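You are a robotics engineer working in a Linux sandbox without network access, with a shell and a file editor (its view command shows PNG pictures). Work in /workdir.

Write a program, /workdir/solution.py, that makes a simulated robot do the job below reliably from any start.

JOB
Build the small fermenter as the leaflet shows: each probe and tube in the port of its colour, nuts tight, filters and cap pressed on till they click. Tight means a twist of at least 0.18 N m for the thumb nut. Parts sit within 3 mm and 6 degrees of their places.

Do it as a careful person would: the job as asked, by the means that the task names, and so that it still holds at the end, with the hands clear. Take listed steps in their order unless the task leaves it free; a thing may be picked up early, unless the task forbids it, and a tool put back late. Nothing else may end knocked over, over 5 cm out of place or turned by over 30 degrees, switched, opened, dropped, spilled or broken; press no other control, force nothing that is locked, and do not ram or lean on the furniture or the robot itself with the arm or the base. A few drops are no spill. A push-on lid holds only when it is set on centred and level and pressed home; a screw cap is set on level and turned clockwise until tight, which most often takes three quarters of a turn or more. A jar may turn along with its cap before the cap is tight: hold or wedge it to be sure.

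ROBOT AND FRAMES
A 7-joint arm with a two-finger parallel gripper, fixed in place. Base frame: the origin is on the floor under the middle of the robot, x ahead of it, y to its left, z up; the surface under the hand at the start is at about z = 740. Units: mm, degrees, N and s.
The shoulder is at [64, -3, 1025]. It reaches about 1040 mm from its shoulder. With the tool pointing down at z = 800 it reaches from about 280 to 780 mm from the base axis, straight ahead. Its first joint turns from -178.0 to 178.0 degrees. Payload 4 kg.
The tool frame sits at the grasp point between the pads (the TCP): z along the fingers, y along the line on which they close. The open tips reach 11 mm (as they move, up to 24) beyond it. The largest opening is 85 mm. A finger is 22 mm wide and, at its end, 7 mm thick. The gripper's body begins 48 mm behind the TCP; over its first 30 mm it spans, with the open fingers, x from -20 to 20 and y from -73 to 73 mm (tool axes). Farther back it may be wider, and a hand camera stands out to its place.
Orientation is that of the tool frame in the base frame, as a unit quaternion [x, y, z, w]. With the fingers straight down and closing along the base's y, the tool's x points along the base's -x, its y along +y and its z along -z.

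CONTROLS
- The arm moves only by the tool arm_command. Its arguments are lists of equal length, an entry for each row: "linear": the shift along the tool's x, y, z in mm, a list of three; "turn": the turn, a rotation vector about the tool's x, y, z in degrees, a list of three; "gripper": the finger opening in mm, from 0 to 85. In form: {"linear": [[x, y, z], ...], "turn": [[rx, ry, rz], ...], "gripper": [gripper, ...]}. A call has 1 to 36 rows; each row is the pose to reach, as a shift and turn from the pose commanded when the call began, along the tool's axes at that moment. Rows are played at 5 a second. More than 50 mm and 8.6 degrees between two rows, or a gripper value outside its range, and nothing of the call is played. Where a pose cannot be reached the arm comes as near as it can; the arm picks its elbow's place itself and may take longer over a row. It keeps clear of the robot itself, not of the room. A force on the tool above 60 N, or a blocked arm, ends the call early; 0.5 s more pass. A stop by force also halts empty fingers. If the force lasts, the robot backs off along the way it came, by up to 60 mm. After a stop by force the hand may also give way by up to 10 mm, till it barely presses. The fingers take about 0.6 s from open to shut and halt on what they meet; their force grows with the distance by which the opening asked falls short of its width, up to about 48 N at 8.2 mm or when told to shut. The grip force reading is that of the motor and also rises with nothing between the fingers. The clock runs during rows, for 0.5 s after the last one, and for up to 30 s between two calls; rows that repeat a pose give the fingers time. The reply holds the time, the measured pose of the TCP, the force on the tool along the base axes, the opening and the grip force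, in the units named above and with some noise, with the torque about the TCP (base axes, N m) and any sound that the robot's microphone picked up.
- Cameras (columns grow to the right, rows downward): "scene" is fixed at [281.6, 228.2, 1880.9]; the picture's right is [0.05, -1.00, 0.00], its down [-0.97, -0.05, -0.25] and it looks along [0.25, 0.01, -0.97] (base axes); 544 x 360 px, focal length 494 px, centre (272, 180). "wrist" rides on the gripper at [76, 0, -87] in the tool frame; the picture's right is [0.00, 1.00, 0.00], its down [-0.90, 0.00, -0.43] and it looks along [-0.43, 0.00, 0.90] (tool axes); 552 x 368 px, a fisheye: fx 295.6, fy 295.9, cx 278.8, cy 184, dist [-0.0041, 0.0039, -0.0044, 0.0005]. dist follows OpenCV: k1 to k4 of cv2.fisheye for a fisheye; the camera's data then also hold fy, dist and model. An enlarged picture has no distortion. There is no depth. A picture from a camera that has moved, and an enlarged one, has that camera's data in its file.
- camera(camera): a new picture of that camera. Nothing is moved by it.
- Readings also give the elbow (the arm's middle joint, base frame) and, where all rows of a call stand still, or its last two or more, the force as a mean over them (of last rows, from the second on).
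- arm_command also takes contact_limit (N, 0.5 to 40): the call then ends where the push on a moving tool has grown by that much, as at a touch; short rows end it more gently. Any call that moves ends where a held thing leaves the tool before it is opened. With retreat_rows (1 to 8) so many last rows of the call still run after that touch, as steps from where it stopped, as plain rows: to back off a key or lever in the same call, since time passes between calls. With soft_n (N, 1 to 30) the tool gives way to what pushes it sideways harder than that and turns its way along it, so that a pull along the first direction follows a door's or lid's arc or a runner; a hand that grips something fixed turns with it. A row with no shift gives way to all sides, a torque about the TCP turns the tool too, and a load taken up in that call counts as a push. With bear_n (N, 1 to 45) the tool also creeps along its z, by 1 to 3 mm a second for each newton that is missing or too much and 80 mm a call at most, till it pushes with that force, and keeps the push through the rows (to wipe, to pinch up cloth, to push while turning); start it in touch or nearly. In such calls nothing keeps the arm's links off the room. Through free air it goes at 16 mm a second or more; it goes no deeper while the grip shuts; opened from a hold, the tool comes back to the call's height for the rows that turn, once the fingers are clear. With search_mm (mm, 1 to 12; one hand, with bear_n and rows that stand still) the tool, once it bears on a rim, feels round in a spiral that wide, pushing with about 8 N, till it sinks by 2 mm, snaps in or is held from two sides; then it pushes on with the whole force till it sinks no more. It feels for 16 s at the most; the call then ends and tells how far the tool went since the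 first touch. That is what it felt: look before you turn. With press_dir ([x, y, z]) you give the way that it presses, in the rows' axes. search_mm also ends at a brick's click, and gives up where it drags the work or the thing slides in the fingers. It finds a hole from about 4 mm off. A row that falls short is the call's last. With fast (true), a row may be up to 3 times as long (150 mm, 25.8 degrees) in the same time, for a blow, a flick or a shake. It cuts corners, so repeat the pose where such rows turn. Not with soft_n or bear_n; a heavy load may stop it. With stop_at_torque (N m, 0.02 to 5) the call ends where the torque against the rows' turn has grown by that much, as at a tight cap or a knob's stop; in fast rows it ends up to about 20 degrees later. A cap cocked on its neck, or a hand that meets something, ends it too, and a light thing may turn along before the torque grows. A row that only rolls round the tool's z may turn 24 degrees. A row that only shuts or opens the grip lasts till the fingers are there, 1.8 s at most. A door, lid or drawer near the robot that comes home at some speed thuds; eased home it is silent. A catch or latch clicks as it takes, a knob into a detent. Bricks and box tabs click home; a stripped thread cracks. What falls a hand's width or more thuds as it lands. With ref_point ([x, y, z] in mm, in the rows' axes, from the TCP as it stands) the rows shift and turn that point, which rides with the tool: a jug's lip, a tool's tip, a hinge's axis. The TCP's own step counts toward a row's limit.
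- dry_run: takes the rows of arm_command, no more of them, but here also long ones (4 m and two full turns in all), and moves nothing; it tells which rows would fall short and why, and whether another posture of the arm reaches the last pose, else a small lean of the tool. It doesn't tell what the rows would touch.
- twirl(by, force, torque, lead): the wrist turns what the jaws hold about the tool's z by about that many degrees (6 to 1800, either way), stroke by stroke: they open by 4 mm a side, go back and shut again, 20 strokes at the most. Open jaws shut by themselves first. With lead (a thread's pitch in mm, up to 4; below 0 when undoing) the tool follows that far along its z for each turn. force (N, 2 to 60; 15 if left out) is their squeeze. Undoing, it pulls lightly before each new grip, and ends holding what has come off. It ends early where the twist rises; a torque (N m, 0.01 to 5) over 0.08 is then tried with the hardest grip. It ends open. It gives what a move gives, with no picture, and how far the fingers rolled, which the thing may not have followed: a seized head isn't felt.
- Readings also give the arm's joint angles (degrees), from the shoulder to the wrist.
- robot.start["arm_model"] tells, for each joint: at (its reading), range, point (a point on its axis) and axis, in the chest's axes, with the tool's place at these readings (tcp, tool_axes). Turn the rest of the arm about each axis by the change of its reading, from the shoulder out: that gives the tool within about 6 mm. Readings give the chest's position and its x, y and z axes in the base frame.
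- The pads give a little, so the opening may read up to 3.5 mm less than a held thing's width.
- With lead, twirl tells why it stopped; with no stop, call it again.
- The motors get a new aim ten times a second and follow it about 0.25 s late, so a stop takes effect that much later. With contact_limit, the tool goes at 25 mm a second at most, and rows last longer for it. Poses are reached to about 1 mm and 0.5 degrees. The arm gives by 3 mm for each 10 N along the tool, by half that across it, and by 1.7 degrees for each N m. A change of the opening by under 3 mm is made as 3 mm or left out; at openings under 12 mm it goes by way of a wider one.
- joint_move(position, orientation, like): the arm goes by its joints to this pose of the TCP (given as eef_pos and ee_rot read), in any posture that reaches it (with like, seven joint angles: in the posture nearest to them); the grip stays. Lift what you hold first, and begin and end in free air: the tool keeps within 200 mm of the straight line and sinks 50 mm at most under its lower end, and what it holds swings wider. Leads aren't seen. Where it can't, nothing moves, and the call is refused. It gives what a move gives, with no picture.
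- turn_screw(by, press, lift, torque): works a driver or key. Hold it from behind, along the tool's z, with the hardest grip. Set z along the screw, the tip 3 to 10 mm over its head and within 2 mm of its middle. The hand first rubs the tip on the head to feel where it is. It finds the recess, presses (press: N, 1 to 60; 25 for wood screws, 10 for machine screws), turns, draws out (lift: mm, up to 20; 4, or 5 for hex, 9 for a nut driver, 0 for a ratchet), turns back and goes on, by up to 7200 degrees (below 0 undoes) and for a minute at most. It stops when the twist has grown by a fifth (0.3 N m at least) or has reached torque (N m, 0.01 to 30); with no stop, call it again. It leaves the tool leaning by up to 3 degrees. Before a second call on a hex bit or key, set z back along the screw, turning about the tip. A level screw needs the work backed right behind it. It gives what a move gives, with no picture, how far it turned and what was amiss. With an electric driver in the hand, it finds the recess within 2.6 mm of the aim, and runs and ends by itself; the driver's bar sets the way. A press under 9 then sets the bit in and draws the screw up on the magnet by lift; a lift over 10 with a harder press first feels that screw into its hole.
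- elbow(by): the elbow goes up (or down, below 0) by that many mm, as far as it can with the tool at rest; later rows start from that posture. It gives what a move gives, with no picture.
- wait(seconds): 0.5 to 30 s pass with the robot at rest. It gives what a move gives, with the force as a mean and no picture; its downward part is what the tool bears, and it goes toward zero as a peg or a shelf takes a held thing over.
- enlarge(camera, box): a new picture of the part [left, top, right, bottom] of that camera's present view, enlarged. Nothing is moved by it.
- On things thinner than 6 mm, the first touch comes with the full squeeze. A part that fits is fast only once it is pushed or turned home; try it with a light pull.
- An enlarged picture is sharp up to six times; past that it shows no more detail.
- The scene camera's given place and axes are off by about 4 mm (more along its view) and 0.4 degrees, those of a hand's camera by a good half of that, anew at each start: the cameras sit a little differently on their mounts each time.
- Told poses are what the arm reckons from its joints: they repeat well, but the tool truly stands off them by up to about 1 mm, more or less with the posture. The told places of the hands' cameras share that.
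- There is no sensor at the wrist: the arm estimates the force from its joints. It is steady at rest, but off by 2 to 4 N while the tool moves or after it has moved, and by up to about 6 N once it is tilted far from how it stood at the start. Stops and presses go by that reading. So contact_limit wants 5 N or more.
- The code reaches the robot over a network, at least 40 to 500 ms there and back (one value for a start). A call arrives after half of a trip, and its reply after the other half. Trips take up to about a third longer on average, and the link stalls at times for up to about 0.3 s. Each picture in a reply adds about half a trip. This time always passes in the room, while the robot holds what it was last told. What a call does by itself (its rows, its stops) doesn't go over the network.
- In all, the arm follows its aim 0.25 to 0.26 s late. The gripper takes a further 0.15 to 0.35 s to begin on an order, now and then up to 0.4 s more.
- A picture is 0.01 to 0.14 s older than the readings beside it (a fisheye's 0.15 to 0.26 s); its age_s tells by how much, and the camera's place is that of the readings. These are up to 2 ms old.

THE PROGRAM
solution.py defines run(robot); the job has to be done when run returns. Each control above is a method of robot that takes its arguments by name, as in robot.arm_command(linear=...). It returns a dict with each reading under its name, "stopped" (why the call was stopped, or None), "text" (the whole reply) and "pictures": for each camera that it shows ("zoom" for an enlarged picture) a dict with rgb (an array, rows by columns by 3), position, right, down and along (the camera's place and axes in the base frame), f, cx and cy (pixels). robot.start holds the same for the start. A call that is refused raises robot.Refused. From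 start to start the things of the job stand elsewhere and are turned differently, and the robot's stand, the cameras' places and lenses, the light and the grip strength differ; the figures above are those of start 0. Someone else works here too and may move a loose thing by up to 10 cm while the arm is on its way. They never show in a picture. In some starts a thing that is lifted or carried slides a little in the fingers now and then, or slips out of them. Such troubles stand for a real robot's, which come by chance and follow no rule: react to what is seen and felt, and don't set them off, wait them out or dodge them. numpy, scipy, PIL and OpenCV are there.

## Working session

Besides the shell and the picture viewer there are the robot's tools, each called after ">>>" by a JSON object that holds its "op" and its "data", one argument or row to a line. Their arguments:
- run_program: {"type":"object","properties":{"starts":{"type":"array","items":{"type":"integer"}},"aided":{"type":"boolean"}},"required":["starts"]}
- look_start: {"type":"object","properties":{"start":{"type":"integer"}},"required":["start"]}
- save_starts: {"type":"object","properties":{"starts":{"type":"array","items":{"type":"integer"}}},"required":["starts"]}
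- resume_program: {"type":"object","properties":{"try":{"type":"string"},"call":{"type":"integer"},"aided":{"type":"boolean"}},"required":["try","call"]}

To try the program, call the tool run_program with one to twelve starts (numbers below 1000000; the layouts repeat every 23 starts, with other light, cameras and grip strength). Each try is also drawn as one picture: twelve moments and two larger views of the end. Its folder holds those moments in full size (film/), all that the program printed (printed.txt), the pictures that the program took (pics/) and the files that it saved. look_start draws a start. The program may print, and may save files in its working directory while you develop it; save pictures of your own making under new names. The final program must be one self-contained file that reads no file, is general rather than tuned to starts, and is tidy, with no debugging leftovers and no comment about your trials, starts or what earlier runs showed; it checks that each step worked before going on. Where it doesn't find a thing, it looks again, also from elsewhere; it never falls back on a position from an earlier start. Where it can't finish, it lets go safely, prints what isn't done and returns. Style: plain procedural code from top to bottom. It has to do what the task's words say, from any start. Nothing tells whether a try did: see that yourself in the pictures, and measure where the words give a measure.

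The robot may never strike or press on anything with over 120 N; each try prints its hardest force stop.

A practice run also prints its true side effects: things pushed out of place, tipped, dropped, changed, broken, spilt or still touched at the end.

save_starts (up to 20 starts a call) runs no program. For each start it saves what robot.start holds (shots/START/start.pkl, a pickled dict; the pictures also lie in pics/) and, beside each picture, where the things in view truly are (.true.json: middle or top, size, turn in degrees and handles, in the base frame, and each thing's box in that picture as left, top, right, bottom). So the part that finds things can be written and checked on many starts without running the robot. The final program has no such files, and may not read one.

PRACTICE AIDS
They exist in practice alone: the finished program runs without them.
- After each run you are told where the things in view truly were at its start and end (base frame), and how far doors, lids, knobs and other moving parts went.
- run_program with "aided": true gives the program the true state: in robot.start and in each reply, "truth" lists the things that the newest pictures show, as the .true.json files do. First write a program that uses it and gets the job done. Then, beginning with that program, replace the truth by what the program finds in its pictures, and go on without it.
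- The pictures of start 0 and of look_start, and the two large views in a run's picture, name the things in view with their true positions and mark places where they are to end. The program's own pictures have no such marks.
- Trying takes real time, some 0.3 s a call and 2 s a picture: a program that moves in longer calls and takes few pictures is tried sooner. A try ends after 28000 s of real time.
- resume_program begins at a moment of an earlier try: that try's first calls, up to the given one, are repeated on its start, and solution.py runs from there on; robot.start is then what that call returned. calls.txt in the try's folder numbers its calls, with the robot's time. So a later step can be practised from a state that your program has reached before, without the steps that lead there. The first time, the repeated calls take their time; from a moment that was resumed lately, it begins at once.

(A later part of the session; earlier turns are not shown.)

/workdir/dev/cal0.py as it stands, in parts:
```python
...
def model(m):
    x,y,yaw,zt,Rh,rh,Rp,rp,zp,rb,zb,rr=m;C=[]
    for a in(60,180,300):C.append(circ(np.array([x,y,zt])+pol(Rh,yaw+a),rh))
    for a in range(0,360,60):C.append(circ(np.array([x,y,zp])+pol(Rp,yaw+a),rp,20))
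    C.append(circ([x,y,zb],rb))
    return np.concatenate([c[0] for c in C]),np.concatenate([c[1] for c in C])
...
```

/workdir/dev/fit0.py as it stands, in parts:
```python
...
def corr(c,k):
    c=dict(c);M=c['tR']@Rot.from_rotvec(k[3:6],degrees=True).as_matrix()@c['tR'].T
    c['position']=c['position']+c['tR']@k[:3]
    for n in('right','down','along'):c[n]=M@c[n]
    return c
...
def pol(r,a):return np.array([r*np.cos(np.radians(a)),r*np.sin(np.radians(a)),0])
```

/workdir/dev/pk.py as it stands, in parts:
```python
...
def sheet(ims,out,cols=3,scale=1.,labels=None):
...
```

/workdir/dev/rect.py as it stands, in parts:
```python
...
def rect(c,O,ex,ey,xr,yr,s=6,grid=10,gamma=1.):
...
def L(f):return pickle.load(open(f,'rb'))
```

View /workdir/v/a.png

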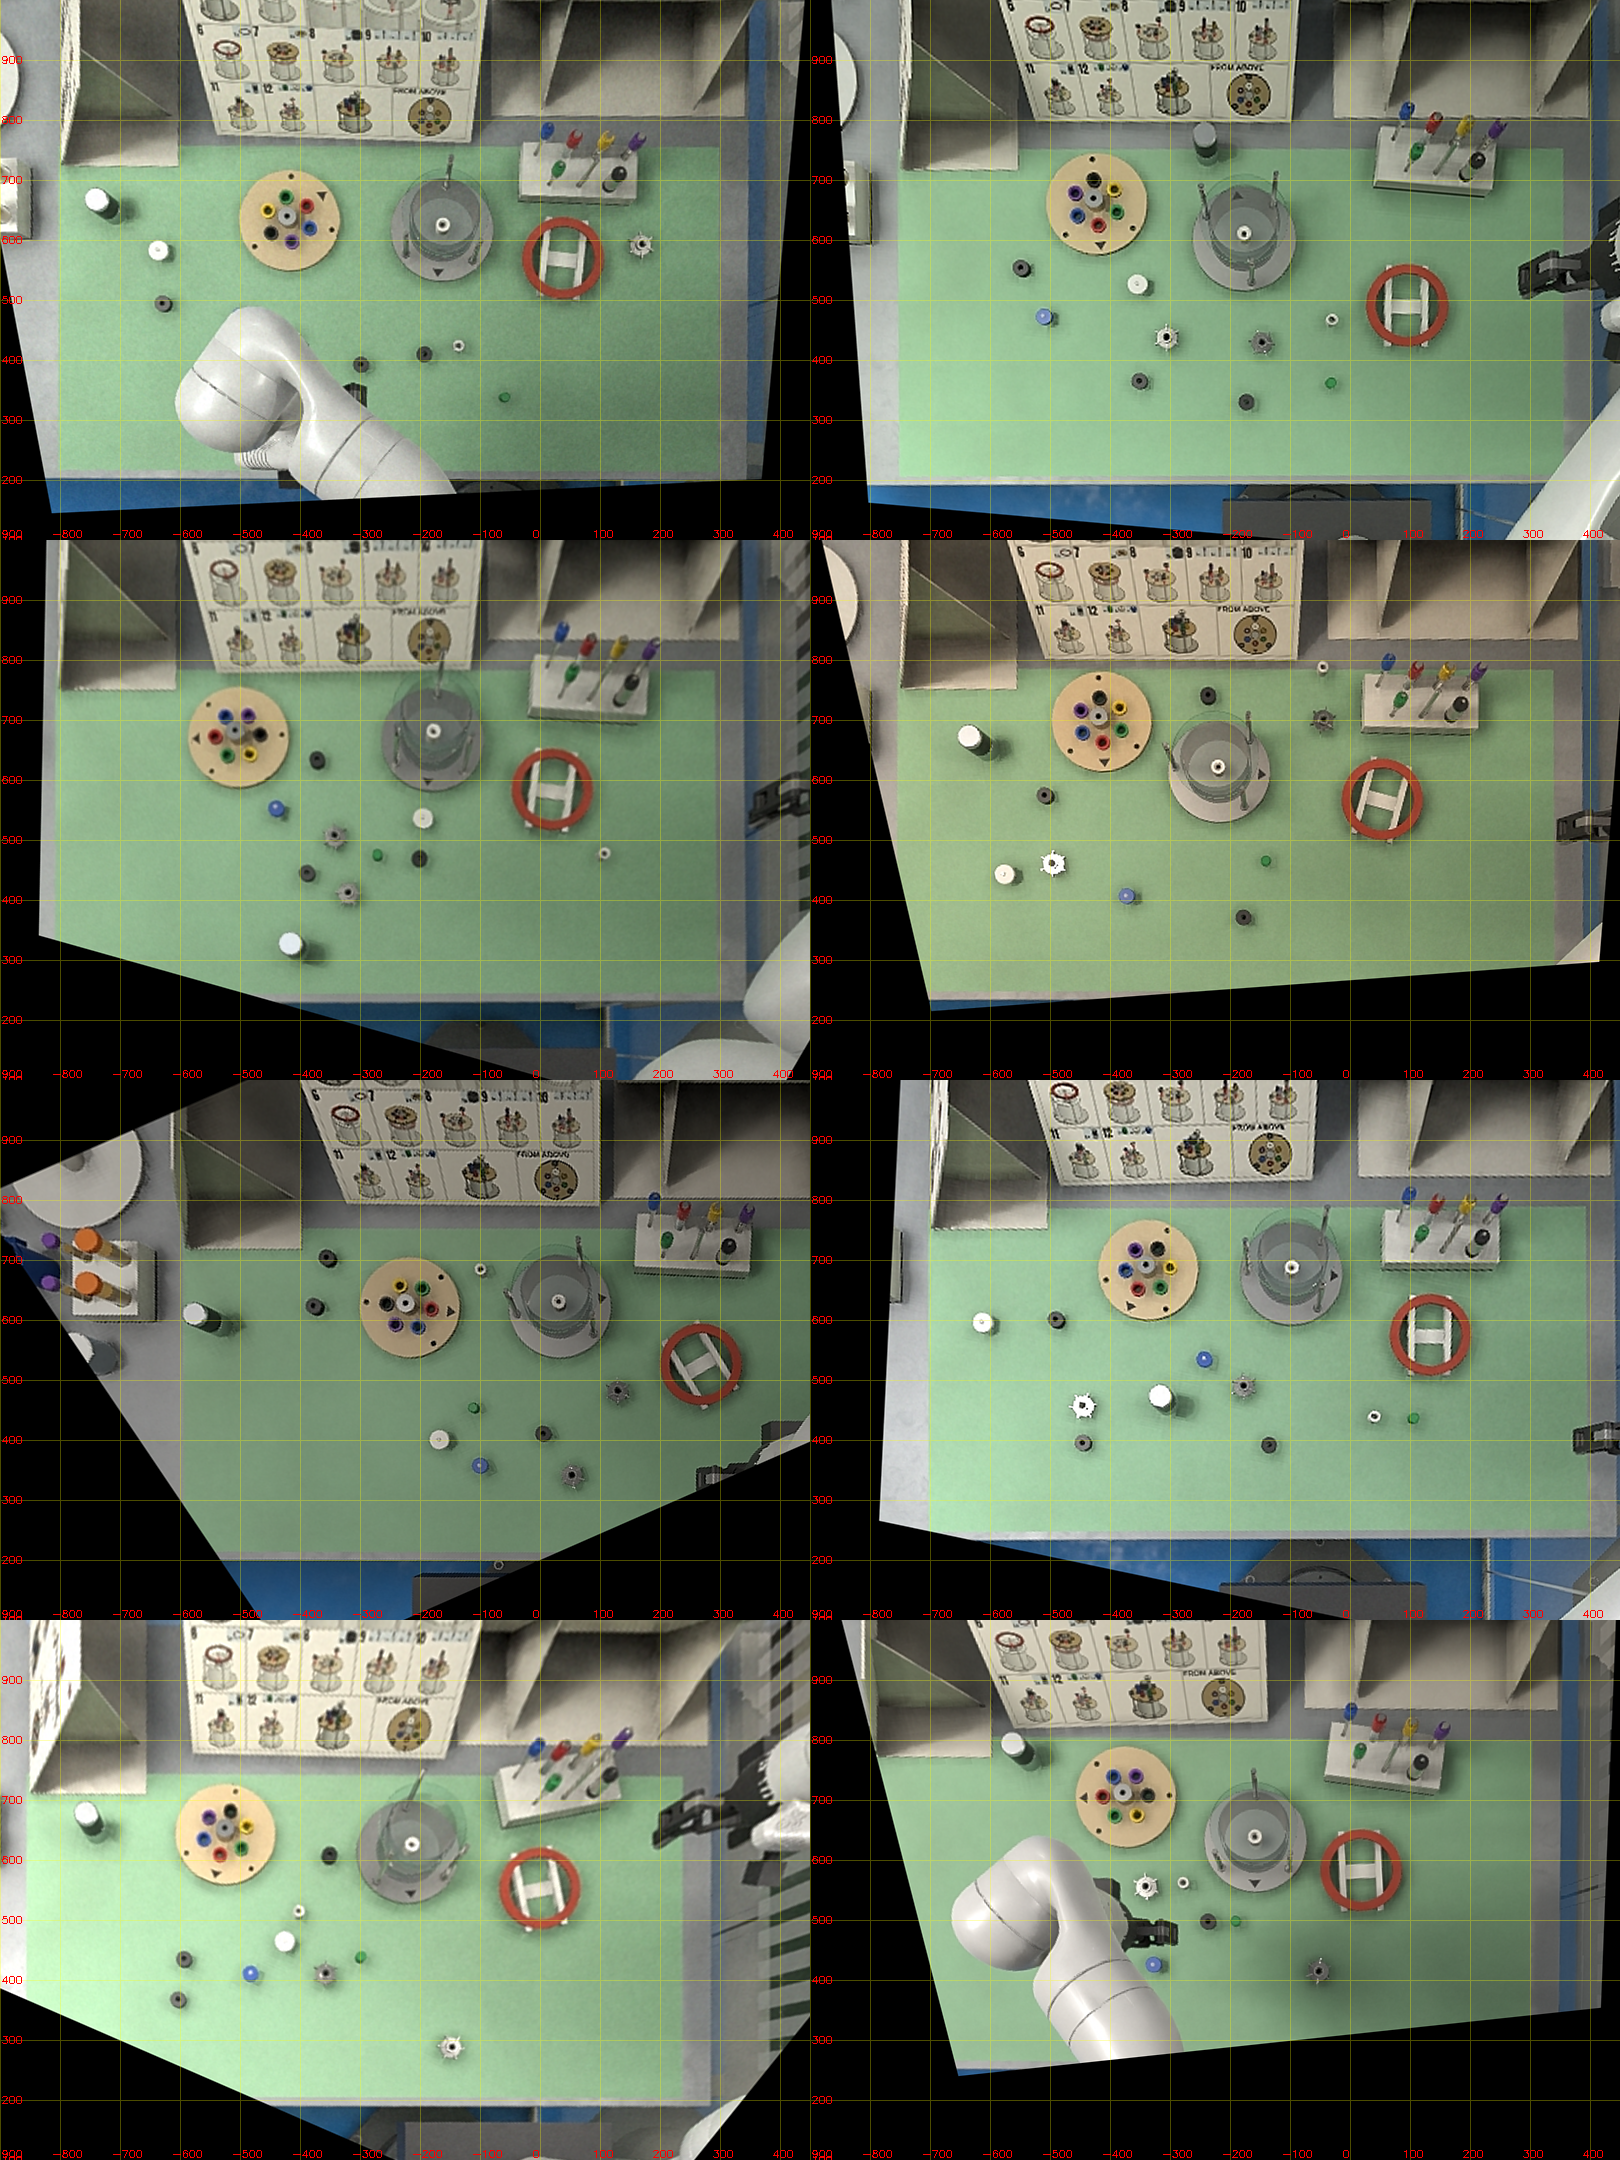

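```bash
cd /workdir
cat > dev/p2_edges.py <<'E'
# ---------------------------------------------------------------- edges in pictures

def project(pic, points):
    """Pixel places of base-frame points in an undistorted picture."""
    q = (np.asarray(points, float) - pic["position"]) @ np.array([pic["right"], pic["down"], pic["along"]]).T
    return q[..., :2] / np.maximum(q[..., 2:], 1.0) * pic["f"] + [pic["cx"], pic["cy"]]


def sample(image, uv):
    """Values of an image at pixel places; zero outside it."""
    flat = (np.asarray(uv).reshape(-1, 2) - 0.5).astype(np.float32)
    count = len(flat)
    flat = np.concatenate([flat, np.zeros((-count % 1024, 2), np.float32)]).reshape(-1, 1024, 2)
    values = cv2.remap(image, flat, None, cv2.INTER_LINEAR)
    return values.reshape((-1,) + image.shape[2:])[:count].reshape(np.shape(uv)[:-1] + image.shape[2:])


def pixels_per_mm(pic, point):
    return pic["f"] / ((np.asarray(point) - pic["position"]) @ pic["along"])


def edge_field(pic, blur):
    """Edge direction (as a doubled angle) at each pixel, near 1 in length on a clear edge."""
    key = ("edges", round(blur, 1))
    if key not in pic:
        light = np.log(pic["rgb"].astype(np.float32) + 25.0)
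        grey = light.mean(2, keepdims=True)
        smooth = cv2.GaussianBlur(grey + 1.5 * (light - grey), (0, 0), key[1])
        gx = cv2.Scharr(smooth, cv2.CV_32F, 1, 0) / 32
        gy = cv2.Scharr(smooth, cv2.CV_32F, 0, 1) / 32
        field = np.dstack([(gx * gx - gy * gy).sum(2), 2 * (gx * gy).sum(2)])
        size = np.sqrt(np.hypot(field[..., 0], field[..., 1])) + 1e-9
        reach = 2 * int(1.5 * blur + 0.5) + 1
        peak = cv2.dilate(size, cv2.getStructuringElement(cv2.MORPH_ELLIPSE, (reach, reach)))
        floor = max(3.0 * np.percentile(size, 30), 0.015 / blur)
        pic[key] = (field / (size * (peak + floor))[..., None]).astype(np.float32)
    return pic[key]


def inside(shape, foot, axis, points):
    """Which points lie in the material of a turned shape."""
    rel = points - foot
    z = rel @ axis
    r = np.sqrt(np.maximum((rel * rel).sum(-1) - z * z, 0.0))
    outer = np.array(shape["outer"], float)
    solid = (z > outer[0, 1] + 0.1) & (z < outer[-1, 1] - 0.1) & (r < np.interp(z, outer[:, 1], outer[:, 0]) - 0.1)
    if "bore" in shape:
        bore = np.array(shape["bore"], float)
        solid &= r > np.interp(z, bore[:, 1], bore[:, 0]) + 0.1
    return solid


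def unhidden(edges, eye, solids):
    """The edge points that none of the solids, each (shape, foot, axis), hides from the eye."""
    rays = unit(eye - edges[:, :3])
    steps = np.concatenate([np.arange(0.5, 6, 0.5), np.arange(6, 40, 1.5), np.arange(40, 130, 4.0)])
    points = edges[:, None, :3] + rays[:, None] * steps[:, None]
    seen = np.ones(len(edges), bool)
    for shape, foot, axis in solids:
        seen &= ~inside(shape, foot, axis, points).any(1)
    return edges[seen]


def circle(centre, radius, axis=UP, spacing=1.2):
    """Edge points of a circle: rows of place and direction."""
    a = unit(np.cross(axis, [1.0, 0.0, 0.0] if abs(axis[0]) < 0.9 else UP))
    b = np.cross(axis, a)
    turn = np.linspace(0, 2 * np.pi, int(np.clip(2 * np.pi * radius / spacing, 20, 120)), endpoint=False)[:, None]
    return np.hstack([centre + radius * (a * np.cos(turn) + b * np.sin(turn)), b * np.cos(turn) - a * np.sin(turn)])


def segment(start, end, spacing=1.2):
    """Edge points of a straight line."""
    length = np.linalg.norm(end - start)
    count = max(2, int(length / spacing))
    share = (np.arange(count)[:, None] + 0.5) / count
    return np.hstack([start + share * (end - start), np.tile((end - start) / length, (count, 1))])


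def outline(shape, foot, axis, eye):
    """The edges of a turned shape that show from the eye: its rims and the flanks of its cylinders."""
    foot = np.asarray(foot, float)
    edges = [circle(foot + z * axis, r, axis) for r, z in shape["rims"]]
    toward = eye - foot - ((eye - foot) @ axis) * axis
    distance = np.linalg.norm(toward)
    for (r0, z0), (r1, z1) in zip(shape["outer"], shape["outer"][1:]):
        if r0 == r1 and z1 - z0 > 3 and distance > 1.2 * r0:
            steep = np.clip(abs((eye - foot) @ axis - z1) / distance, 1.0, 6.0)
            ahead = toward / distance
            for sign in (-1, 1):
                flank = r0 * (ahead * r0 / distance + sign * np.cross(axis, ahead) * np.sqrt(1 - (r0 / distance) ** 2))
                edges.append(segment(foot + z0 * axis + flank, foot + z1 * axis + flank, 1.2 * steep))
    return unhidden(np.vstack(edges), eye, [(shape, foot, axis)])


def edge_directions(pic, edges):
    """Pixel places of edge points and their normals, plain and as doubled angles."""
    uv = project(pic, edges[:, :3])
    along = unit(project(pic, edges[:, :3] + 0.05 * edges[:, 3:]) - uv)
    normal = np.stack([along[:, 1], -along[:, 0]], 1)
    return uv, normal, np.stack([normal[:, 0] ** 2 - normal[:, 1] ** 2, 2 * normal[:, 0] * normal[:, 1]], 1)


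def in_view(pic, edges, border=3):
    uv = project(pic, edges[:, :3])
    height, width = pic["rgb"].shape[:2]
    return edges[(uv > border).all(1) & (uv < [width - border, height - border]).all(1)]


def agreement(pic, edges, blur=1.0):
    """How well the picture shows these edges, from about 0 to 1."""
    edges = in_view(pic, edges)
    if len(edges) < 10:
        return 0.0
    uv, _, doubled = edge_directions(pic, edges)
    return float((sample(edge_field(pic, blur), uv) * doubled).sum(1).mean())


def best_shift(pic, edges, first, second, reach):
    """The shift within reach along two directions that lays the edges best on the picture."""
    edges = edges[np.linspace(0, len(edges) - 1, min(len(edges), 260)).astype(int)]
    scale = pixels_per_mm(pic, edges[:, :3].mean(0))
    step = max(1.3 / scale, reach / 40, 0.25)
    grid = np.arange(-int(reach / step), int(reach / step) + 1) * step
    shifts = (grid[:, None, None] * first + grid[None, :, None] * second).reshape(-1, 3)
    shifts = shifts[np.linalg.norm(shifts, axis=1) <= reach]
    doubled = edge_directions(pic, edges)[2]
    field = edge_field(pic, max(1.0, 0.8 * step * scale))
    scores = (sample(field, project(pic, edges[None, :, :3] + shifts[:, None])) * doubled).sum(2).mean(1)
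    return shifts[np.argmax(scores)]


def best_twist(pic, edges, centre, freedoms, spreads, blur):
    """The small motion (shift, rotation vector in degrees about centre) that lays the edges best on the picture.

    Each freedom is a row of six numbers, and its spread says how far the thing may well be off that way."""
    edges = in_view(pic, edges)
    freedoms = np.array(freedoms, float)
    if len(edges) < 10:
        return np.zeros(6)
    uv, normal, doubled = edge_directions(pic, edges)
    moved = [edges[:, :3] + 0.01 * (f[:3] + np.cross(np.radians(f[3:]), edges[:, :3] - centre)) for f in freedoms]
    slopes = np.stack([(project(pic, p) - uv) / 0.01 for p in moved], 2)
    across = np.einsum("nik,ni->nk", slopes, normal)
    stiffness = 0.002 / np.array(spreads, float) ** 2
    values, vectors = np.linalg.eigh(across.T @ across / len(edges) + np.diag(stiffness) * 10)
    count = len(freedoms)
    pattern = np.array([p for p in itertools.product((0, -1, 1), repeat=count) if np.count_nonzero(p) <= 2])
    pattern = pattern @ (vectors / np.sqrt(values)).T
    field, best, step = edge_field(pic, blur), np.zeros(count), 0.8 * blur
    for _ in range(80):
        tries = best + step * pattern
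        scores = (sample(field, uv + np.einsum("nik,tk->tni", slopes, tries)) * doubled).sum(2).mean(1)
        pick = int(np.argmax(scores - tries ** 2 @ stiffness))
        best = tries[pick]
        step *= 0.5 if pick == 0 else 1.0
        if step < 0.03:
            break
    return best @ freedoms


def fit(pic, model, foot, frame, freedoms, spreads, reach, plane=(EAST, NORTH)):
    """Fit a model, a function of foot, frame and eye that gives edges. Returns foot, frame and agreement."""
    foot, eye = np.array(foot, float), pic["position"]
    for span in (reach, 3.0) if reach > 8 else (reach,) if reach > 0 else ():
        foot = foot + best_shift(pic, model(foot, frame, eye), plane[0], plane[1], span)
    for blur in (1.8, 1.0):
        twist = best_twist(pic, model(foot, frame, eye), foot, freedoms, spreads, blur)
        foot, frame = foot + twist[:3], Rotation.from_rotvec(twist[3:], degrees=True).as_matrix() @ frame
    return foot, frame, agreement(pic, model(foot, frame, eye))


E
cat > dev/hd.py <<'E'
import itertools, sys, pickle
import cv2
import numpy as np
from scipy.spatial.transform import Rotation
EAST,NORTH,UP=np.eye(3)
def unit(v):
    v=np.asarray(v,float);return v/np.maximum(np.linalg.norm(v,axis=-1,keepdims=True),1e-9)
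exec(open('/workdir/dev/p2_edges.py').read())
def draw(pic,edges,up=2):
    im=cv2.resize(pic['rgb'],None,fx=up,fy=up,interpolation=cv2.INTER_CUBIC)
    for u in project(pic,edges[:,:3])*up-.5:
        if abs(u).max()<5000:cv2.circle(im,(int(u[0]*8),int(u[1]*8)),6,(255,0,255),-1,cv2.LINE_AA,3)
    return im
E
cat > dev/m3.py <<'E'
from fit0 import *
exec(open('/workdir/dev/hd.py').read())
from scipy.optimize import minimize
k=np.array([-.3,2.08,.5,.21,.15,.04])
R='runs/006_start0/'
V=[corr(L(R+'ves%d.pkl'%i),k) for i in range(5)]+[corr(L('runs/007_start0/side_ves.pkl'),k)];B=[corr(L(R+'vesb%d.pkl'%i),k) for i in range(5)]
c0=np.array([602.9,162.2,0])
def scan(pics,c,rs,zs,blur=1.):
    return np.array([[np.mean([agreement(p,circle(np.array([c[0],c[1],z]),r),blur) for p in pics]) for r in rs] for z in zs])
def peaks(A,rs,zs,n=6):
    from scipy.ndimage import maximum_filter
    m=(A==maximum_filter(A,5));i,j=np.nonzero(m);o=np.argsort(-A[i,j])[:n]
    return [(round(rs[j[q]],2),round(zs[i[q]],2),round(A[i[q],j[q]],2)) for q in o]
s=minimize(lambda x:-np.mean([agreement(p,circle(np.array([x[0],x[1],x[2]]),x[3]),1.5) for p in B]),[603,162,778,11],method='Nelder-Mead',options={'initial_simplex':np.array([603,162,778,11])+np.vstack([np.zeros(4),.5*np.eye(4)])});print(s.x,s.fun);c0=s.x
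np.set_printoptions(legacy='1.25')
rs=np.arange(3,13,.1);zs=np.arange(770,782,.25);print(peaks(scan(B,c0,rs,zs),rs,zs))
rs=np.arange(78,90,.25);zs=np.arange(738,756,.5);print(peaks(scan(V,c0,rs,zs),rs,zs))
rs=np.arange(44,74,.25);zs=np.arange(825,850,.5);print(peaks(scan(V,c0,rs,zs),rs,zs))
rs=np.arange(44,58,.25);zs=np.arange(744,760,.5);print(peaks(scan(V,c0,rs,zs),rs,zs))
a=np.radians(174);ex=np.array([np.cos(a),np.sin(a),0]);ey=np.cross(UP,ex)
o=[rect(V[0],[c0[0],c0[1],748],ex,ey,(45,90),(-20,20),10,5)]+[rect(V[i],[c0[0],c0[1],876],-ex,-ey,(55,90),(-20,20),10,5) for i in (0,4)]
P=[corr(L(R+'plate%d.pkl'%i),k) for i in range(8)];PB=[corr(L(R+'plateb%d.pkl'%i),k) for i in range(8)];c1=np.array([618.35,413.63,0]);a=np.radians(-52.44);ex=np.array([np.cos(a),np.sin(a),0]);ey=np.cross(UP,ex)
o.append(rect(P[0],[c1[0],c1[1],750.6],ex,ey,(45,90),(-20,20),10,5));sheet(o,'v/a.png',4)
rs=np.arange(78,86,.2);zs=np.arange(738,754,.5);print('rim',peaks(scan(P,c1,rs,zs),rs,zs))
rs=np.arange(4,17,.1);zs=np.arange(768,776,.25);print('boss',peaks(scan(PB,c1,rs,zs),rs,zs))
rs=np.arange(5,14,.1);zs=np.arange(749,759,.25);print('port',peaks(scan(PB,c1+pol(37,-52.44+60),rs,zs),rs,zs))
E
python3 dev/m3.py
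```

```text
[603.86405884 162.25593897 780.41218229  11.00287737] -0.6466221057992146
[(4.1, 778.0, 0.59), (11.0, 780.5, 0.59), (7.2, 781.0, 0.49), (3.4, 773.25, 0.42), (11.6, 773.25, 0.3), (4.8, 773.5, 0.29)]
[(84.75, 751.0, 0.58), (89.75, 746.5, 0.43), (87.0, 744.5, 0.43), (88.25, 754.0, 0.4), (82.5, 741.5, 0.11), (78.25, 755.5, 0.11)]
[(66.5, 845.0, 0.43), (50.25, 846.0, 0.41), (54.25, 838.0, 0.39), (54.5, 836.5, 0.39), (54.75, 831.5, 0.33), (67.0, 839.0, 0.32)]
[(50.25, 756.5, 0.51), (51.75, 749.0, 0.39), (54.5, 758.0, 0.17), (57.75, 758.5, 0.13), (57.75, 745.5, 0.12), (57.25, 753.5, 0.11)]
rim [(82.8, 751.5, 0.66), (78.6, 746.5, 0.02)]
boss [(4.7, 774.0, 0.46), (15.0, 773.75, 0.42), (14.7, 774.75, 0.4), (15.7, 770.5, 0.3), (4.9, 768.75, 0.27), (16.8, 772.5, 0.11)]
port [(11.9, 758.0, 0.51), (12.9, 756.25, 0.49), (13.2, 754.25, 0.49), (7.4, 755.0, 0.39), (6.4, 756.5, 0.38), (11.8, 750.0, 0.35)]
```

View /workdir/v/a.png

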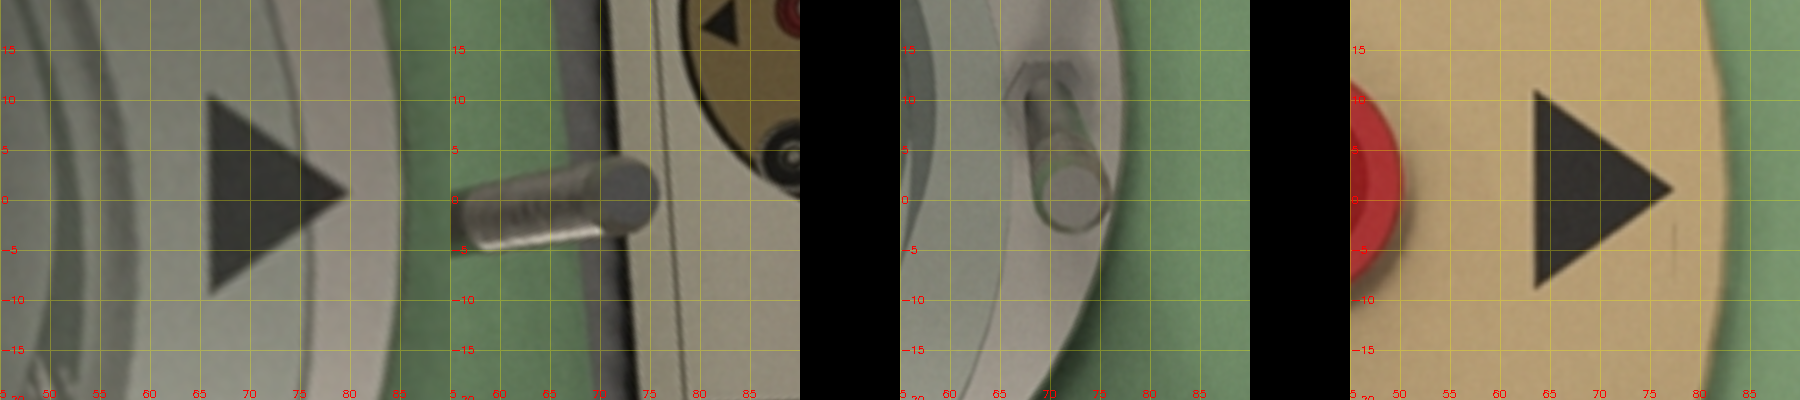

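```bash
cd /workdir; cat > dev/m4.py <<'E'
from fit0 import *
exec(open('/workdir/dev/hd.py').read())
from scipy.optimize import minimize
np.set_printoptions(legacy='1.25',suppress=True,linewidth=200)
R='runs/006_start0/'
V=[L(R+'plate%d.pkl'%i) for i in range(8)];VB=[L(R+'plateb%d.pkl'%i) for i in range(8)]
def Rz(a):return Rotation.from_euler('z',a,degrees=True).as_matrix()
def tri(foot,F,b,z):
    c=[foot+F@np.array(p) for p in((b,10,z),(b,-10,z),(b+14,0,z))]
    return np.vstack([segment(c[i-1],c[i],.7) for i in range(3)])
def model(foot,F,eye):
    ax=F[:,2]
    E=[circle(foot+F@(pol(72,a)+[0,0,10]),4.72,ax,.7) for a in(60,180,300)]+[tri(foot,F,63.5,10)]
    E+=[circle(foot+F@(pol(37,a)+[0,0,16]),8.5,ax) for a in range(0,360,60)]
    return np.vstack(E)
def scan(items,off,rs,zs,blur=1.):
    return np.array([[np.mean([agreement(p,circle(f+F@(np.array(off)+[0,0,z]),r,F[:,2]),blur) for p,f,F in items]) for r in rs] for z in zs])
def peaks(A,rs,zs,n=6):
    from scipy.ndimage import maximum_filter
    m=(A==maximum_filter(A,5));i,j=np.nonzero(m);o=np.argsort(-A[i,j])[:n]
    return [(round(rs[j[q]],2),round(zs[i[q]],2),round(A[i[q],j[q]],2)) for q in o]
fits=[]
for p in V:
    f,F,s=fit(p,model,[619,414,740],Rz(-52),np.eye(6),[5,5,5,1,1,2],10);fits.append((p,f,F));print(f.round(2),Rotation.from_matrix(F).as_rotvec(degrees=True).round(2),round(s,2))
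KP=np.array([pol(72,a)+[0,0,10] for a in(0,60,180,300)]+[pol(37,a)+[0,0,16] for a in range(0,360,60)])
U=[project(p,f+KP@F.T) for p,f,F in fits]
def res(x):
    o=[x[:6]/[2.5,2.5,3.5,.3,.3,.3],[(x[8]-740)/1.],x[10:]/.2]
    for i,(p,u) in enumerate(zip(V,U)):
        c=corr(p,x[:6]);o.append(((project(c,x[6:9]+x[10+3*i:13+3*i]+KP@Rz(x[9]).T)-u)/.3).ravel())
    return np.concatenate(o)
s=least_squares(res,np.r_[np.zeros(6),619,414,740,-52,np.zeros(24)]);x=s.x;print(x[:10].round(2),x[10:].reshape(-1,3).round(2),np.sqrt(np.diag(np.linalg.inv(s.jac.T@s.jac)))[:10].round(2),s.cost)
k=x[:6]
if 0:
    fb=[(b,f,F) for b,(p,f,F) in zip(VB,fits)]
    rs=np.arange(80,86,.1);zs=np.arange(6,13,.25);print('rim',peaks(scan(fits,[0,0,0],rs,zs),rs,zs))
    rs=np.arange(4,17,.1);zs=np.arange(29,35,.25);print('boss',peaks(scan(fb,[0,0,0],rs,zs),rs,zs))
    rs=np.arange(5,14,.1);zs=np.arange(9,18,.25);print('port',peaks(scan(fb,pol(37,60),rs,zs),rs,zs),peaks(scan(fb,pol(37,120),rs,zs),rs,zs))
    rs=np.arange(4,6,.05);zs=np.arange(8,12,.25);print('hole',peaks(scan(fits,pol(72,60),rs,zs),rs,zs))
V=[corr(L(R+'ves%d.pkl'%i),k) for i in range(5)]+[corr(L('runs/007_start0/side_ves.pkl'),k)];B=[corr(L(R+'vesb%d.pkl'%i),k) for i in range(5)]
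s=minimize(lambda x:-np.mean([agreement(p,circle(np.array([x[0],x[1],x[2]]),x[3]),1.5) for p in B]),[603,162,778,11],method='Nelder-Mead',options={'initial_simplex':np.array([603,162,778,11])+np.vstack([np.zeros(4),.5*np.eye(4)])});print(s.x,s.fun);c0=s.x[:3]*[1,1,0]
B=[(p,c0,np.eye(3)) for p in B];V=[(p,c0,Rz(174)) for p in V];O=[0,0,0]
rs=np.arange(3,13,.1);zs=np.arange(770,784,.25);print(peaks(scan(B,O,rs,zs),rs,zs))
rs=np.arange(82,88,.25);zs=np.arange(738,756,.5);print(peaks(scan(V,O,rs,zs),rs,zs))
rs=np.arange(44,74,.25);zs=np.arange(825,850,.5);print(peaks(scan(V,O,rs,zs),rs,zs))
rs=np.arange(44,58,.25);zs=np.arange(744,760,.5);print(peaks(scan(V,O,rs,zs),rs,zs))
s=minimize(lambda x:-np.mean([agreement(p,np.vstack([circle(c0+pol(x[0],x[1]+a)+[0,0,x[2]],x[3]) for a in(60,180,300)]),1.5) for p,_,_ in V]),[72,174.3,876,3.2],method='Nelder-Mead',options={'initial_simplex':np.array([72,174.3,876,3.2])+np.vstack([np.zeros(4),.5*np.eye(4)])});print(s.x,s.fun)
s=minimize(lambda x:-np.mean([agreement(p,tri(c0,Rz(x[1]),x[0],x[2]),1.5) for p,_,_ in V]),[66,174.3,750],method='Nelder-Mead',options={'initial_simplex':np.array([66,174.3,750])+np.vstack([np.zeros(3),.5*np.eye(3)])});print(s.x,s.fun)
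E
sed -i 's/^if 0:/if 1:/' dev/m4.py; python3 dev/m4.py
```

```text
[617.62 415.03 742.27] [  0.13   0.14 -52.4 ] 0.72
[618.47 414.75 742.39] [  0.19   0.11 -52.36] 0.71
[616.94 414.12 742.02] [ -0.1    0.02 -52.44] 0.69
[617.41 414.54 742.31] [  0.13  -0.23 -52.48] 0.67
[618.01 415.22 742.02] [ -0.06   0.27 -52.46] 0.71
[616.79 414.19 742.41] [  0.12   0.14 -52.46] 0.71
[619.23 414.78 742.36] [ -0.29   0.63 -52.45] 0.71
[617.15 414.95 742.05] [  0.24   0.08 -52.41] 0.71
[ -0.83   1.13   1.13  -0.11   0.03   0.21 618.26 413.73 740.93 -52.67] [[ 0.04  0.11 -0.  ]
 [-0.09  0.05 -0.1 ]
 [ 0.21 -0.31  0.13]
 [ 0.11 -0.11  0.14]
 [ 0.1   0.06 -0.08]
 [-0.1   0.21  0.1 ]
 [ 0.18 -0.03  0.01]
 [-0.44  0.02 -0.16]] [0.27 0.27 0.33 0.09 0.06 0.16 0.13 0.13 0.32 0.18] 20.75056395489002
rim [(83.2, 8.25, 0.84), (84.7, 10.25, 0.38), (85.9, 6.0, 0.38), (80.1, 6.0, 0.0)]
boss [(14.5, 32.25, 0.73), (5.0, 32.25, 0.72), (16.8, 29.75, 0.12), (15.9, 33.25, 0.12), (16.9, 34.75, 0.1), (12.9, 34.75, 0.05)]
port [(12.0, 15.25, 0.8), (8.5, 16.0, 0.75), (6.5, 13.75, 0.75), (13.2, 11.75, 0.46), (13.7, 11.0, 0.45), (12.2, 11.0, 0.43)] [(6.5, 13.75, 0.84), (12.1, 15.25, 0.79), (8.5, 16.0, 0.79), (11.4, 15.75, 0.65), (12.1, 11.0, 0.48), (13.3, 9.75, 0.45)]
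hole [(4.6, 9.25, 0.02), (4.05, 8.0, 0.02), (5.95, 10.0, 0.01), (5.7, 10.0, 0.01), (5.9, 8.0, 0.0), (4.4, 11.75, 0.0)]
[603.07612173 161.62757233 780.28590859  10.9420362 ] -0.8466319641846543
[(11.0, 780.25, 0.79), (4.1, 778.0, 0.78), (7.1, 781.0, 0.67), (3.9, 774.5, 0.5), (11.5, 773.25, 0.36), (4.7, 770.0, 0.29)]
[(84.25, 753.0, 0.62), (86.75, 745.0, 0.42), (87.75, 753.5, 0.38), (87.25, 755.5, 0.38), (87.75, 750.0, 0.36), (84.25, 738.0, 0.18)]
[(50.0, 846.0, 0.54), (66.0, 846.0, 0.54), (54.0, 838.0, 0.53), (66.0, 840.0, 0.43), (52.5, 836.0, 0.29), (52.5, 848.0, 0.27)]
[(50.0, 757.0, 0.58), (51.75, 748.5, 0.38), (54.25, 756.5, 0.2), (57.75, 758.0, 0.11), (57.75, 750.5, 0.11), (57.75, 752.5, 0.1)]
[ 72.22723696 174.2413849  875.61100863   4.01515871] -0.14714004300485575
[ 65.21479073 174.49175711 753.43561448] -0.7014771466648311
```

```bash
cd /workdir; sed -i 's/in(60,180,300)/in(50,180,310)/g; s/in(0,60,180,300)/in(0,50,180,310)/; s/scan(fits,pol(72,60)/scan(fits,pol(72,50)/' dev/m4.py; python3 dev/m4.py
```

```text
[617.57 414.93 742.56] [ -0.07  -0.02 -52.43] 0.87
[618.43 414.64 742.56] [  0.03   0.04 -52.4 ] 0.86
[617.   414.08 741.98] [ -0.01  -0.15 -52.5 ] 0.85
[617.28 414.43 742.48] [ -0.01  -0.1  -52.49] 0.82
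[618.04 415.22 742.22] [ -0.21   0.22 -52.45] 0.87
[616.79 414.17 742.54] [  0.04   0.01 -52.45] 0.87
[619.3  414.8  742.56] [ -0.07   0.37 -52.46] 0.87
[617.08 414.86 742.26] [ -0.11   0.09 -52.46] 0.87
[ -1.09   1.45   1.27  -0.01   0.09   0.12 618.29 413.71 740.89 -52.57] [[ 0.02  0.08  0.08]
 [-0.11  0.03 -0.1 ]
 [ 0.25 -0.33  0.04]
 [ 0.12 -0.1   0.12]
 [ 0.1   0.08 -0.07]
 [-0.12  0.24  0.07]
 [ 0.19 -0.03  0.06]
 [-0.45  0.02 -0.16]] [0.28 0.27 0.33 0.09 0.06 0.16 0.13 0.13 0.32 0.18] 12.466921794501102
rim [(83.0, 8.5, 0.85), (84.5, 10.75, 0.38), (80.3, 6.0, 0.0)]
boss [(14.5, 32.0, 0.75), (5.0, 32.0, 0.75), (4.3, 29.0, 0.4), (4.2, 34.5, 0.38), (16.8, 29.75, 0.12), (15.9, 33.25, 0.12)]
port [(12.0, 15.25, 0.81), (8.5, 16.0, 0.76), (6.5, 13.75, 0.75), (13.3, 11.75, 0.45), (13.8, 10.75, 0.45), (12.2, 11.25, 0.44)] [(6.5, 13.75, 0.83), (12.0, 15.5, 0.79), (8.5, 16.0, 0.79), (11.4, 15.75, 0.65), (12.1, 11.0, 0.49), (13.3, 9.75, 0.45)]
hole [(4.65, 10.25, 0.88)]
[603.14185068 161.7142795  780.31711583  10.94174945] -0.8566316296244063
[(4.1, 778.0, 0.82), (11.0, 780.25, 0.8), (7.1, 781.0, 0.69), (3.8, 770.75, 0.44), (4.7, 770.0, 0.29), (6.9, 772.0, 0.26)]
[(84.25, 752.5, 0.65), (86.75, 744.5, 0.43), (87.75, 753.5, 0.39), (87.25, 755.5, 0.39), (84.25, 738.0, 0.18)]
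[(66.0, 846.0, 0.55), (50.0, 846.0, 0.54), (54.0, 838.0, 0.52), (66.0, 840.0, 0.43), (52.5, 835.5, 0.29), (52.25, 848.0, 0.27)]
[(50.0, 757.0, 0.6), (54.25, 756.0, 0.2), (57.25, 756.5, 0.11), (57.75, 745.0, 0.11), (57.75, 750.0, 0.1), (47.5, 746.0, 0.1)]
[ 72.08674722 174.44344617 877.07248652   2.80454112] -0.576808199556019
[ 65.20030665 174.62211965 753.21823705] -0.7143423430436436
```

```bash
cd /workdir
cat > dev/m5.py <<'E'
from fit0 import *
o=[]
for s in(5,28,3,26):
    im=L(f'shots/{s}/start.pkl')['pictures']['scene']['rgb'];o.append(im)
sheet(o,'v/a.png',2,1.8)
E
python3 dev/m5.py
cat > dev/p1_motion.py <<'E'
# ---------------------------------------------------------------- geometry of the arm and the hand

def unit(vectors):
    vectors = np.asarray(vectors, float)
    return vectors / np.maximum(np.linalg.norm(vectors, axis=-1, keepdims=True), 1e-9)


def spin(degrees):
    return Rotation.from_euler("z", degrees, degrees=True).as_matrix()


def polar(radius, degrees, z=0.0):
    return np.array([radius * np.cos(np.radians(degrees)), radius * np.sin(np.radians(degrees)), z])


def bearing(vector):
    return float(np.degrees(np.arctan2(vector[1], vector[0])))


def wrap(degrees):
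    return (degrees + 180.0) % 360.0 - 180.0


def span(a, b):
    """Distance between two places as seen from above."""
    return float(np.hypot(a[0] - b[0], a[1] - b[1]))


def hand_frame(heading, lean):
    """Fingers down, leaning toward the heading; the camera is on that side too."""
    return spin(heading) @ Rotation.from_euler("y", -lean, degrees=True).as_matrix() @ np.diag([1.0, -1.0, -1.0])


def stretch(position, frame):
    return float(np.linalg.norm(position - HAND_LENGTH * frame[:, 2] - SHOULDER))


def posture(position, frame):
    """Joint angles for a pose, with the elbow straight up."""
    wrist = position - HAND_LENGTH * frame[:, 2] - SHOULDER
    reach = np.linalg.norm(wrist)
    elbow = np.arccos(np.clip((reach ** 2 - UPPER_ARM ** 2 - FOREARM ** 2) / (2 * UPPER_ARM * FOREARM), -1, 1))
    shoulder = np.arccos(wrist[2] / reach) - np.arctan2(FOREARM * np.sin(elbow), UPPER_ARM + FOREARM * np.cos(elbow))
    forearm = spin(bearing(wrist)) @ Rotation.from_euler("y", shoulder + elbow).as_matrix()
    m = forearm.T @ frame @ spin(180)
    return np.degrees([np.radians(bearing(wrist)), shoulder, 0.0, elbow, -np.arctan2(m[1, 2], m[0, 2]),
                       np.arccos(np.clip(m[2, 2], -1, 1)), -np.arctan2(m[2, 1], -m[2, 0])])


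def awkwardness(position, frame):
    """Zero for an easy pose, growing toward the limits of the arm and infinite beyond them."""
    reach, joints = stretch(position, frame), posture(position, frame)
    if not 260 < reach < LONGEST_STRETCH or abs(joints[4]) > 100 or joints[5] > 112 or abs(joints[6]) > 165:
        return np.inf
    return (max(0.0, reach - 680) / 15) ** 2 + (max(0.0, 30 - joints[5]) / 8) ** 2 \
        + (joints[4] / 50) ** 2 + (joints[6] / 130) ** 2


def tip_depth(opening):
    """How far the finger tips stand beyond the TCP."""
    return float(np.sqrt(57.5 ** 2 - (opening / 2 - 5.7) ** 2) - 33.0)


def block(x, y, z, step):
    """Points on the faces of a box."""
    axes = [np.linspace(a, b, int(abs(b - a) / step) + 2) for a, b in (x, y, z)]
    points = np.stack(np.meshgrid(*axes), -1).reshape(-1, 3)
    return points[sum((points[:, i] == axes[i][0]) | (points[:, i] == axes[i][-1]) for i in range(3)) > 0]


@functools.lru_cache(maxsize=None)
def hand_points(opening):
    """Points on the skin of the hand, in the tool frame."""
    tip, half = tip_depth(opening), opening / 2
    side = [block((-11, 11), (half, half + 7), (tip - 7, tip), 3.5),
            block((-11, 11), (half, half + 13.5), (tip - 38, tip - 7), 4.5),
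            block((-14, 14), (half, half + 31), (tip - 56, tip - 43), 6),
            block((-14, 14), (half, half + 15), (tip - 43, tip - 38), 6)]
    for share in np.linspace(0.2, 1, 5):
        y, z = (half + 7) * (1 - share) + 13 * share, (tip - 44) * (1 - share) - 77 * share
        side.append(block((-19.5, 19.5), (y - 6.5, y + 6.5), (z - 3, z + 3), 6.5))
        y, z = (half + 25) * (1 - share) + 61 * share, (tip - 50) * (1 - share) - 68 * share
        side.append(block((-14, 14), (y - 7, y + 7), (z - 4, z + 4), 7))
    side = np.vstack(side)
    return np.vstack([side, side * [1, -1, 1], block((-20, 20), (-20, 20), (-60, -48), 5),
                      block((-20, 20), (-43, 43), (-95, -60), 10), block((-56, 38), (-38, 38), (-135, -80), 14),
                      block((62, 99), (-15, 15), (-118, -77), 10), block((-48, 76), (-50, 50), (-350, -135), 30)])


def clearance(points, columns):
    """Least distance from points to upright tubes (x, y, inner radius, outer radius, top) and the room."""
    near, far, right, left = STATE["mat"]
    height = points[:, 2] - TABLE
    least = min(np.min(np.maximum(far + LEAFLET_SLOPE * height - points[:, 0], height - LEAFLET_HEIGHT)),
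                np.min(points[:, 1] - right + SIDE_ROOM), np.min(np.maximum(left + 20 - points[:, 1], height - 150)))
    middle = points.mean(0)
    size = np.max(np.hypot(*(points - middle)[:, :2].T))
    for x, y, inner, outer, top in columns:
        low = points[points[:, 2] < top + 25]
        if len(low) and span(middle, (x, y)) < size + outer + 25:
            r = np.hypot(low[:, 0] - x, low[:, 1] - y)
            aside, above = np.maximum(r - outer, inner - r if inner else -np.inf), low[:, 2] - top
            gaps = np.where((aside > 0) & (above > 0), np.hypot(aside, above), np.maximum(aside, above))
            least = min(least, gaps.min())
    return float(least)


def hand_clearance(position, frame, opening, columns):
    return clearance(position + hand_points(round(opening)) @ frame.T, columns)


# ---------------------------------------------------------------- moving

def note(reply):
    """Keep the readings of a reply."""
    STATE["reading"] = reply
    STATE["position"] = np.array(reply["eef_pos"], float)
    STATE["frame"] = Rotation.from_quat(reply["ee_rot"]).as_matrix()
    return reply


def adopt_reading():
    """After a call that chose its own end, the pose that was read stands in for the commanded one."""
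    STATE["aim"], STATE["aim_frame"] = STATE["position"].copy(), STATE["frame"].copy()


def move(position=None, frame=None, opening=None, step=30.0, rest=0, **options):
    """Go straight to a pose, in rows of at most step mm, and stay for some rows more."""
    position = STATE["aim"] if position is None else np.array(position, float)
    frame = STATE["aim_frame"] if frame is None else frame
    STATE["opening"] = STATE["opening"] if opening is None else float(np.clip(opening, 0, 85))
    shift = STATE["aim_frame"].T @ (position - STATE["aim"])
    turn = Rotation.from_matrix(STATE["aim_frame"].T @ frame).as_rotvec(degrees=True)
    count = int(np.clip(np.ceil(max(np.linalg.norm(shift) / step, np.linalg.norm(turn) / 6.0)), 1, 36 - rest))
    shares = np.concatenate([np.arange(1, count + 1) / count, np.ones(rest)])[:, None]
    reply = note(STATE["robot"].arm_command(linear=(shares * shift).tolist(), turn=(shares * turn).tolist(),
                                            gripper=[STATE["opening"]] * len(shares), **options))
    STATE["aim"], STATE["aim_frame"] = position, frame
    if reply["stopped"] or "bear_n" in options or "soft_n" in options:
        adopt_reading()
    return reply


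def swing(position, frame):
    """Go to a pose in free air by the joints, with the elbow up; by a straight move if that is refused."""
    try:
        reply = note(STATE["robot"].joint_move(position=position.tolist(), like=posture(position, frame).tolist(),
                                               orientation=Rotation.from_matrix(frame).as_quat().tolist()))
    except STATE["robot"].Refused:
        return move(position, frame, step=40.0)
    STATE["aim"], STATE["aim_frame"] = position, frame
    if reply["stopped"]:
        adopt_reading()
    return reply


def gate(position, frame, height):
    """The place at travelling height over a position, drawn toward the robot as far as reach demands."""
    place = np.array([position[0], position[1], max(height, position[2])])
    inward = -unit((place - HAND_LENGTH * frame[:, 2] - SHOULDER) * [1, 1, 0])
    for _ in range(60):
        if stretch(place, frame) > max(700.0, min(stretch(position, frame), LONGEST_STRETCH)):
            place = place + 5 * inward
    return place


def travel(position, frame, hanging=0.0):
    """Rise over everything on the mat, swing across and come down to a pose; hanging is how far a load hangs down."""
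    position = np.array(position, float)
    height = max([TABLE + 140] + [column[4] for column in obstacles()]) + 45 + max(hanging, 30.0)
    start, end = gate(STATE["aim"], STATE["aim_frame"], height), gate(position, frame, height)
    if np.linalg.norm(start - STATE["aim"]) > 3:
        move(start, step=40.0)
    swing(end, frame)
    if np.linalg.norm(end - position) > 0.01:
        move(position, step=35.0, rest=1)
    if np.linalg.norm(STATE["position"] - position) > 6:
        raise RuntimeError("the arm did not get where it was sent")


# ---------------------------------------------------------------- taking pictures

def corrected(pic, correction):
    """A wrist picture with its camera moved by a shift and a turn, given along the camera's own axes."""
    axes = np.array(pic["told"][1:]).T
    turned = axes @ Rotation.from_rotvec(correction[3:6], degrees=True).as_matrix()
    return dict(pic, position=pic["told"][0] + axes @ correction[:3],
                right=turned[:, 0], down=turned[:, 1], along=turned[:, 2])


def snap(point, radius):
    """An enlarged wrist picture of the ball of that radius round a point."""
    lens = STATE["robot"].start["pictures"]["wrist"]
    height, width = lens["rgb"].shape[:2]
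    ray = STATE["camera_axes"].T @ (STATE["frame"].T @ (point - STATE["position"]) - STATE["camera_place"])
    angle = np.arctan2(np.hypot(ray[0], ray[1]), ray[2])
    middle = np.array([lens["cx"], lens["cy"]]) + lens["f"] * angle * unit(ray[:2])
    half = np.clip(lens["f"] * np.arcsin(min(0.9, radius / np.linalg.norm(ray))), width / 12, height / 2)
    middle = np.clip(middle, half, [width - half, height - half])
    box = [int(round(v)) for v in (*(middle - half), *(middle + half))]
    pic = dict(STATE["robot"].enlarge(camera="wrist", box=box)["pictures"]["zoom"])
    pic["told"] = [np.array(pic[key], float) for key in ("position", "right", "down", "along")]
    return corrected(pic, STATE["correction"])


def view_pose(point, distance, swivel=0.0):
    """A pose from which the wrist camera sees a point as nearly from above as the arm allows."""
    best = (np.inf, None, None)
    outward = bearing(point - SHOULDER)
    for slant, ahead in itertools.product(range(-15, 50, 5), (8, 16, 0)):
        eye = point + distance * (UP * np.cos(np.radians(slant)) - polar(np.sin(np.radians(slant)), outward))
        for lean in range(0, 50, 4):
            frame = hand_frame(outward + swivel, lean)
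            ray = STATE["camera_axes"].T @ frame.T @ unit(point - eye)
            above = np.degrees(np.arctan2(-ray[1], ray[2]))
            position = eye - frame @ STATE["camera_place"]
            if abs(above - ahead) <= 2 and abs(ray[0]) < 0.55:
                cost = awkwardness(position, frame) + (slant / 12) ** 2 + ((above - 10) / 12) ** 2
                if cost < best[0] and hand_clearance(position, frame, 85, obstacles()) > 20:
                    best = (cost, position, frame)
    return best[1:]


def look_from_above(point, distance, radius, swivel=0.0):
    """Bring the empty, open hand over a point and take a picture; None if there is no such view."""
    point = np.array(point, float)
    for farther in (1.0, 1.2, 1.5):
        position, frame = view_pose(point, distance * farther, swivel)
        if position is not None:
            travel(position, frame)
            move(opening=85, rest=1 if STATE["opening"] > 80 else 4)
            return snap(point, radius)
    return None


E
cat > dev/p0_head.py <<'E'
"""Builds the small fermenter in the order of its leaflet. Units: mm, degrees, N."""
import functools
import itertools

import cv2
import numpy as np
from scipy.optimize import least_squares
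from scipy.spatial.transform import Rotation

EAST, NORTH, UP = np.eye(3)
LEVEL = np.eye(3)
TABLE = 740.0

SHOULDER = np.array([60.0, 0.0, 1025.0])
UPPER_ARM, FOREARM, HAND_LENGTH = 420.8, 314.4, 309.5
LONGEST_STRETCH = 722.0
LEAFLET_SLOPE, LEAFLET_HEIGHT, SIDE_ROOM = 0.25, 340.0, 100.0

STATE = {}


E
cat > dev/e5.py <<'E'
import pickle,time
def obstacles(): return []
def run(robot):
    start=robot.start;STATE.update(robot=robot,opening=85.,correction=np.zeros(6),mat=(200,740,-240,600));note(start);adopt_reading()
    lens=start['pictures']['wrist']
    STATE['camera_place']=STATE['frame'].T@(lens['position']-STATE['position'])
    STATE['camera_axes']=STATE['frame'].T@np.array([lens['right'],lens['down'],lens['along']]).T
    t=time.time()
    travel(np.array([370.,150,1150]),hand_frame(0,12));move(rest=1)
    pics=[snap(np.array([430.,150,740]),1000)]
    p=pics[0]
    xs,ys=np.meshgrid(np.arange(100,1000,4.),np.arange(-700,1100,4.),indexing='ij')
    im=sample(p['rgb'].astype(np.float32),project(p,np.dstack([xs,ys,0*xs+740])))
    l=np.log(im+10);g=(l[...,1]-np.maximum(l[...,0],l[...,2])>.08).astype(np.uint8)
    g=cv2.morphologyEx(g,cv2.MORPH_OPEN,np.ones((5,5)));n,lab,st,_=cv2.connectedComponentsWithStats(g);m=lab==1+np.argmax(st[1:,4])
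    mat=(*np.percentile(xs[m],[.2,99.8]),*np.percentile(ys[m],[.2,99.8]));print(mat);STATE['mat']=mat
    near,far,right,left=mat
    ys=np.linspace(right+135,left-135,4)
    for x,row in((near+150,ys),(far-120,ys[::-1])):
        for y in row:
            pics.append(look_from_above([x,y,750],400,190));print(STATE['position'],STATE['reading']['joint angles'],posture(STATE['aim'],STATE['aim_frame']).round())
    pickle.dump((mat,pics),open('survey.pkl','wb'));print(time.time()-t)
E
cat dev/p0_head.py dev/p1_motion.py dev/p2_edges.py dev/e5.py > solution.py
```

```text
(no output)
```

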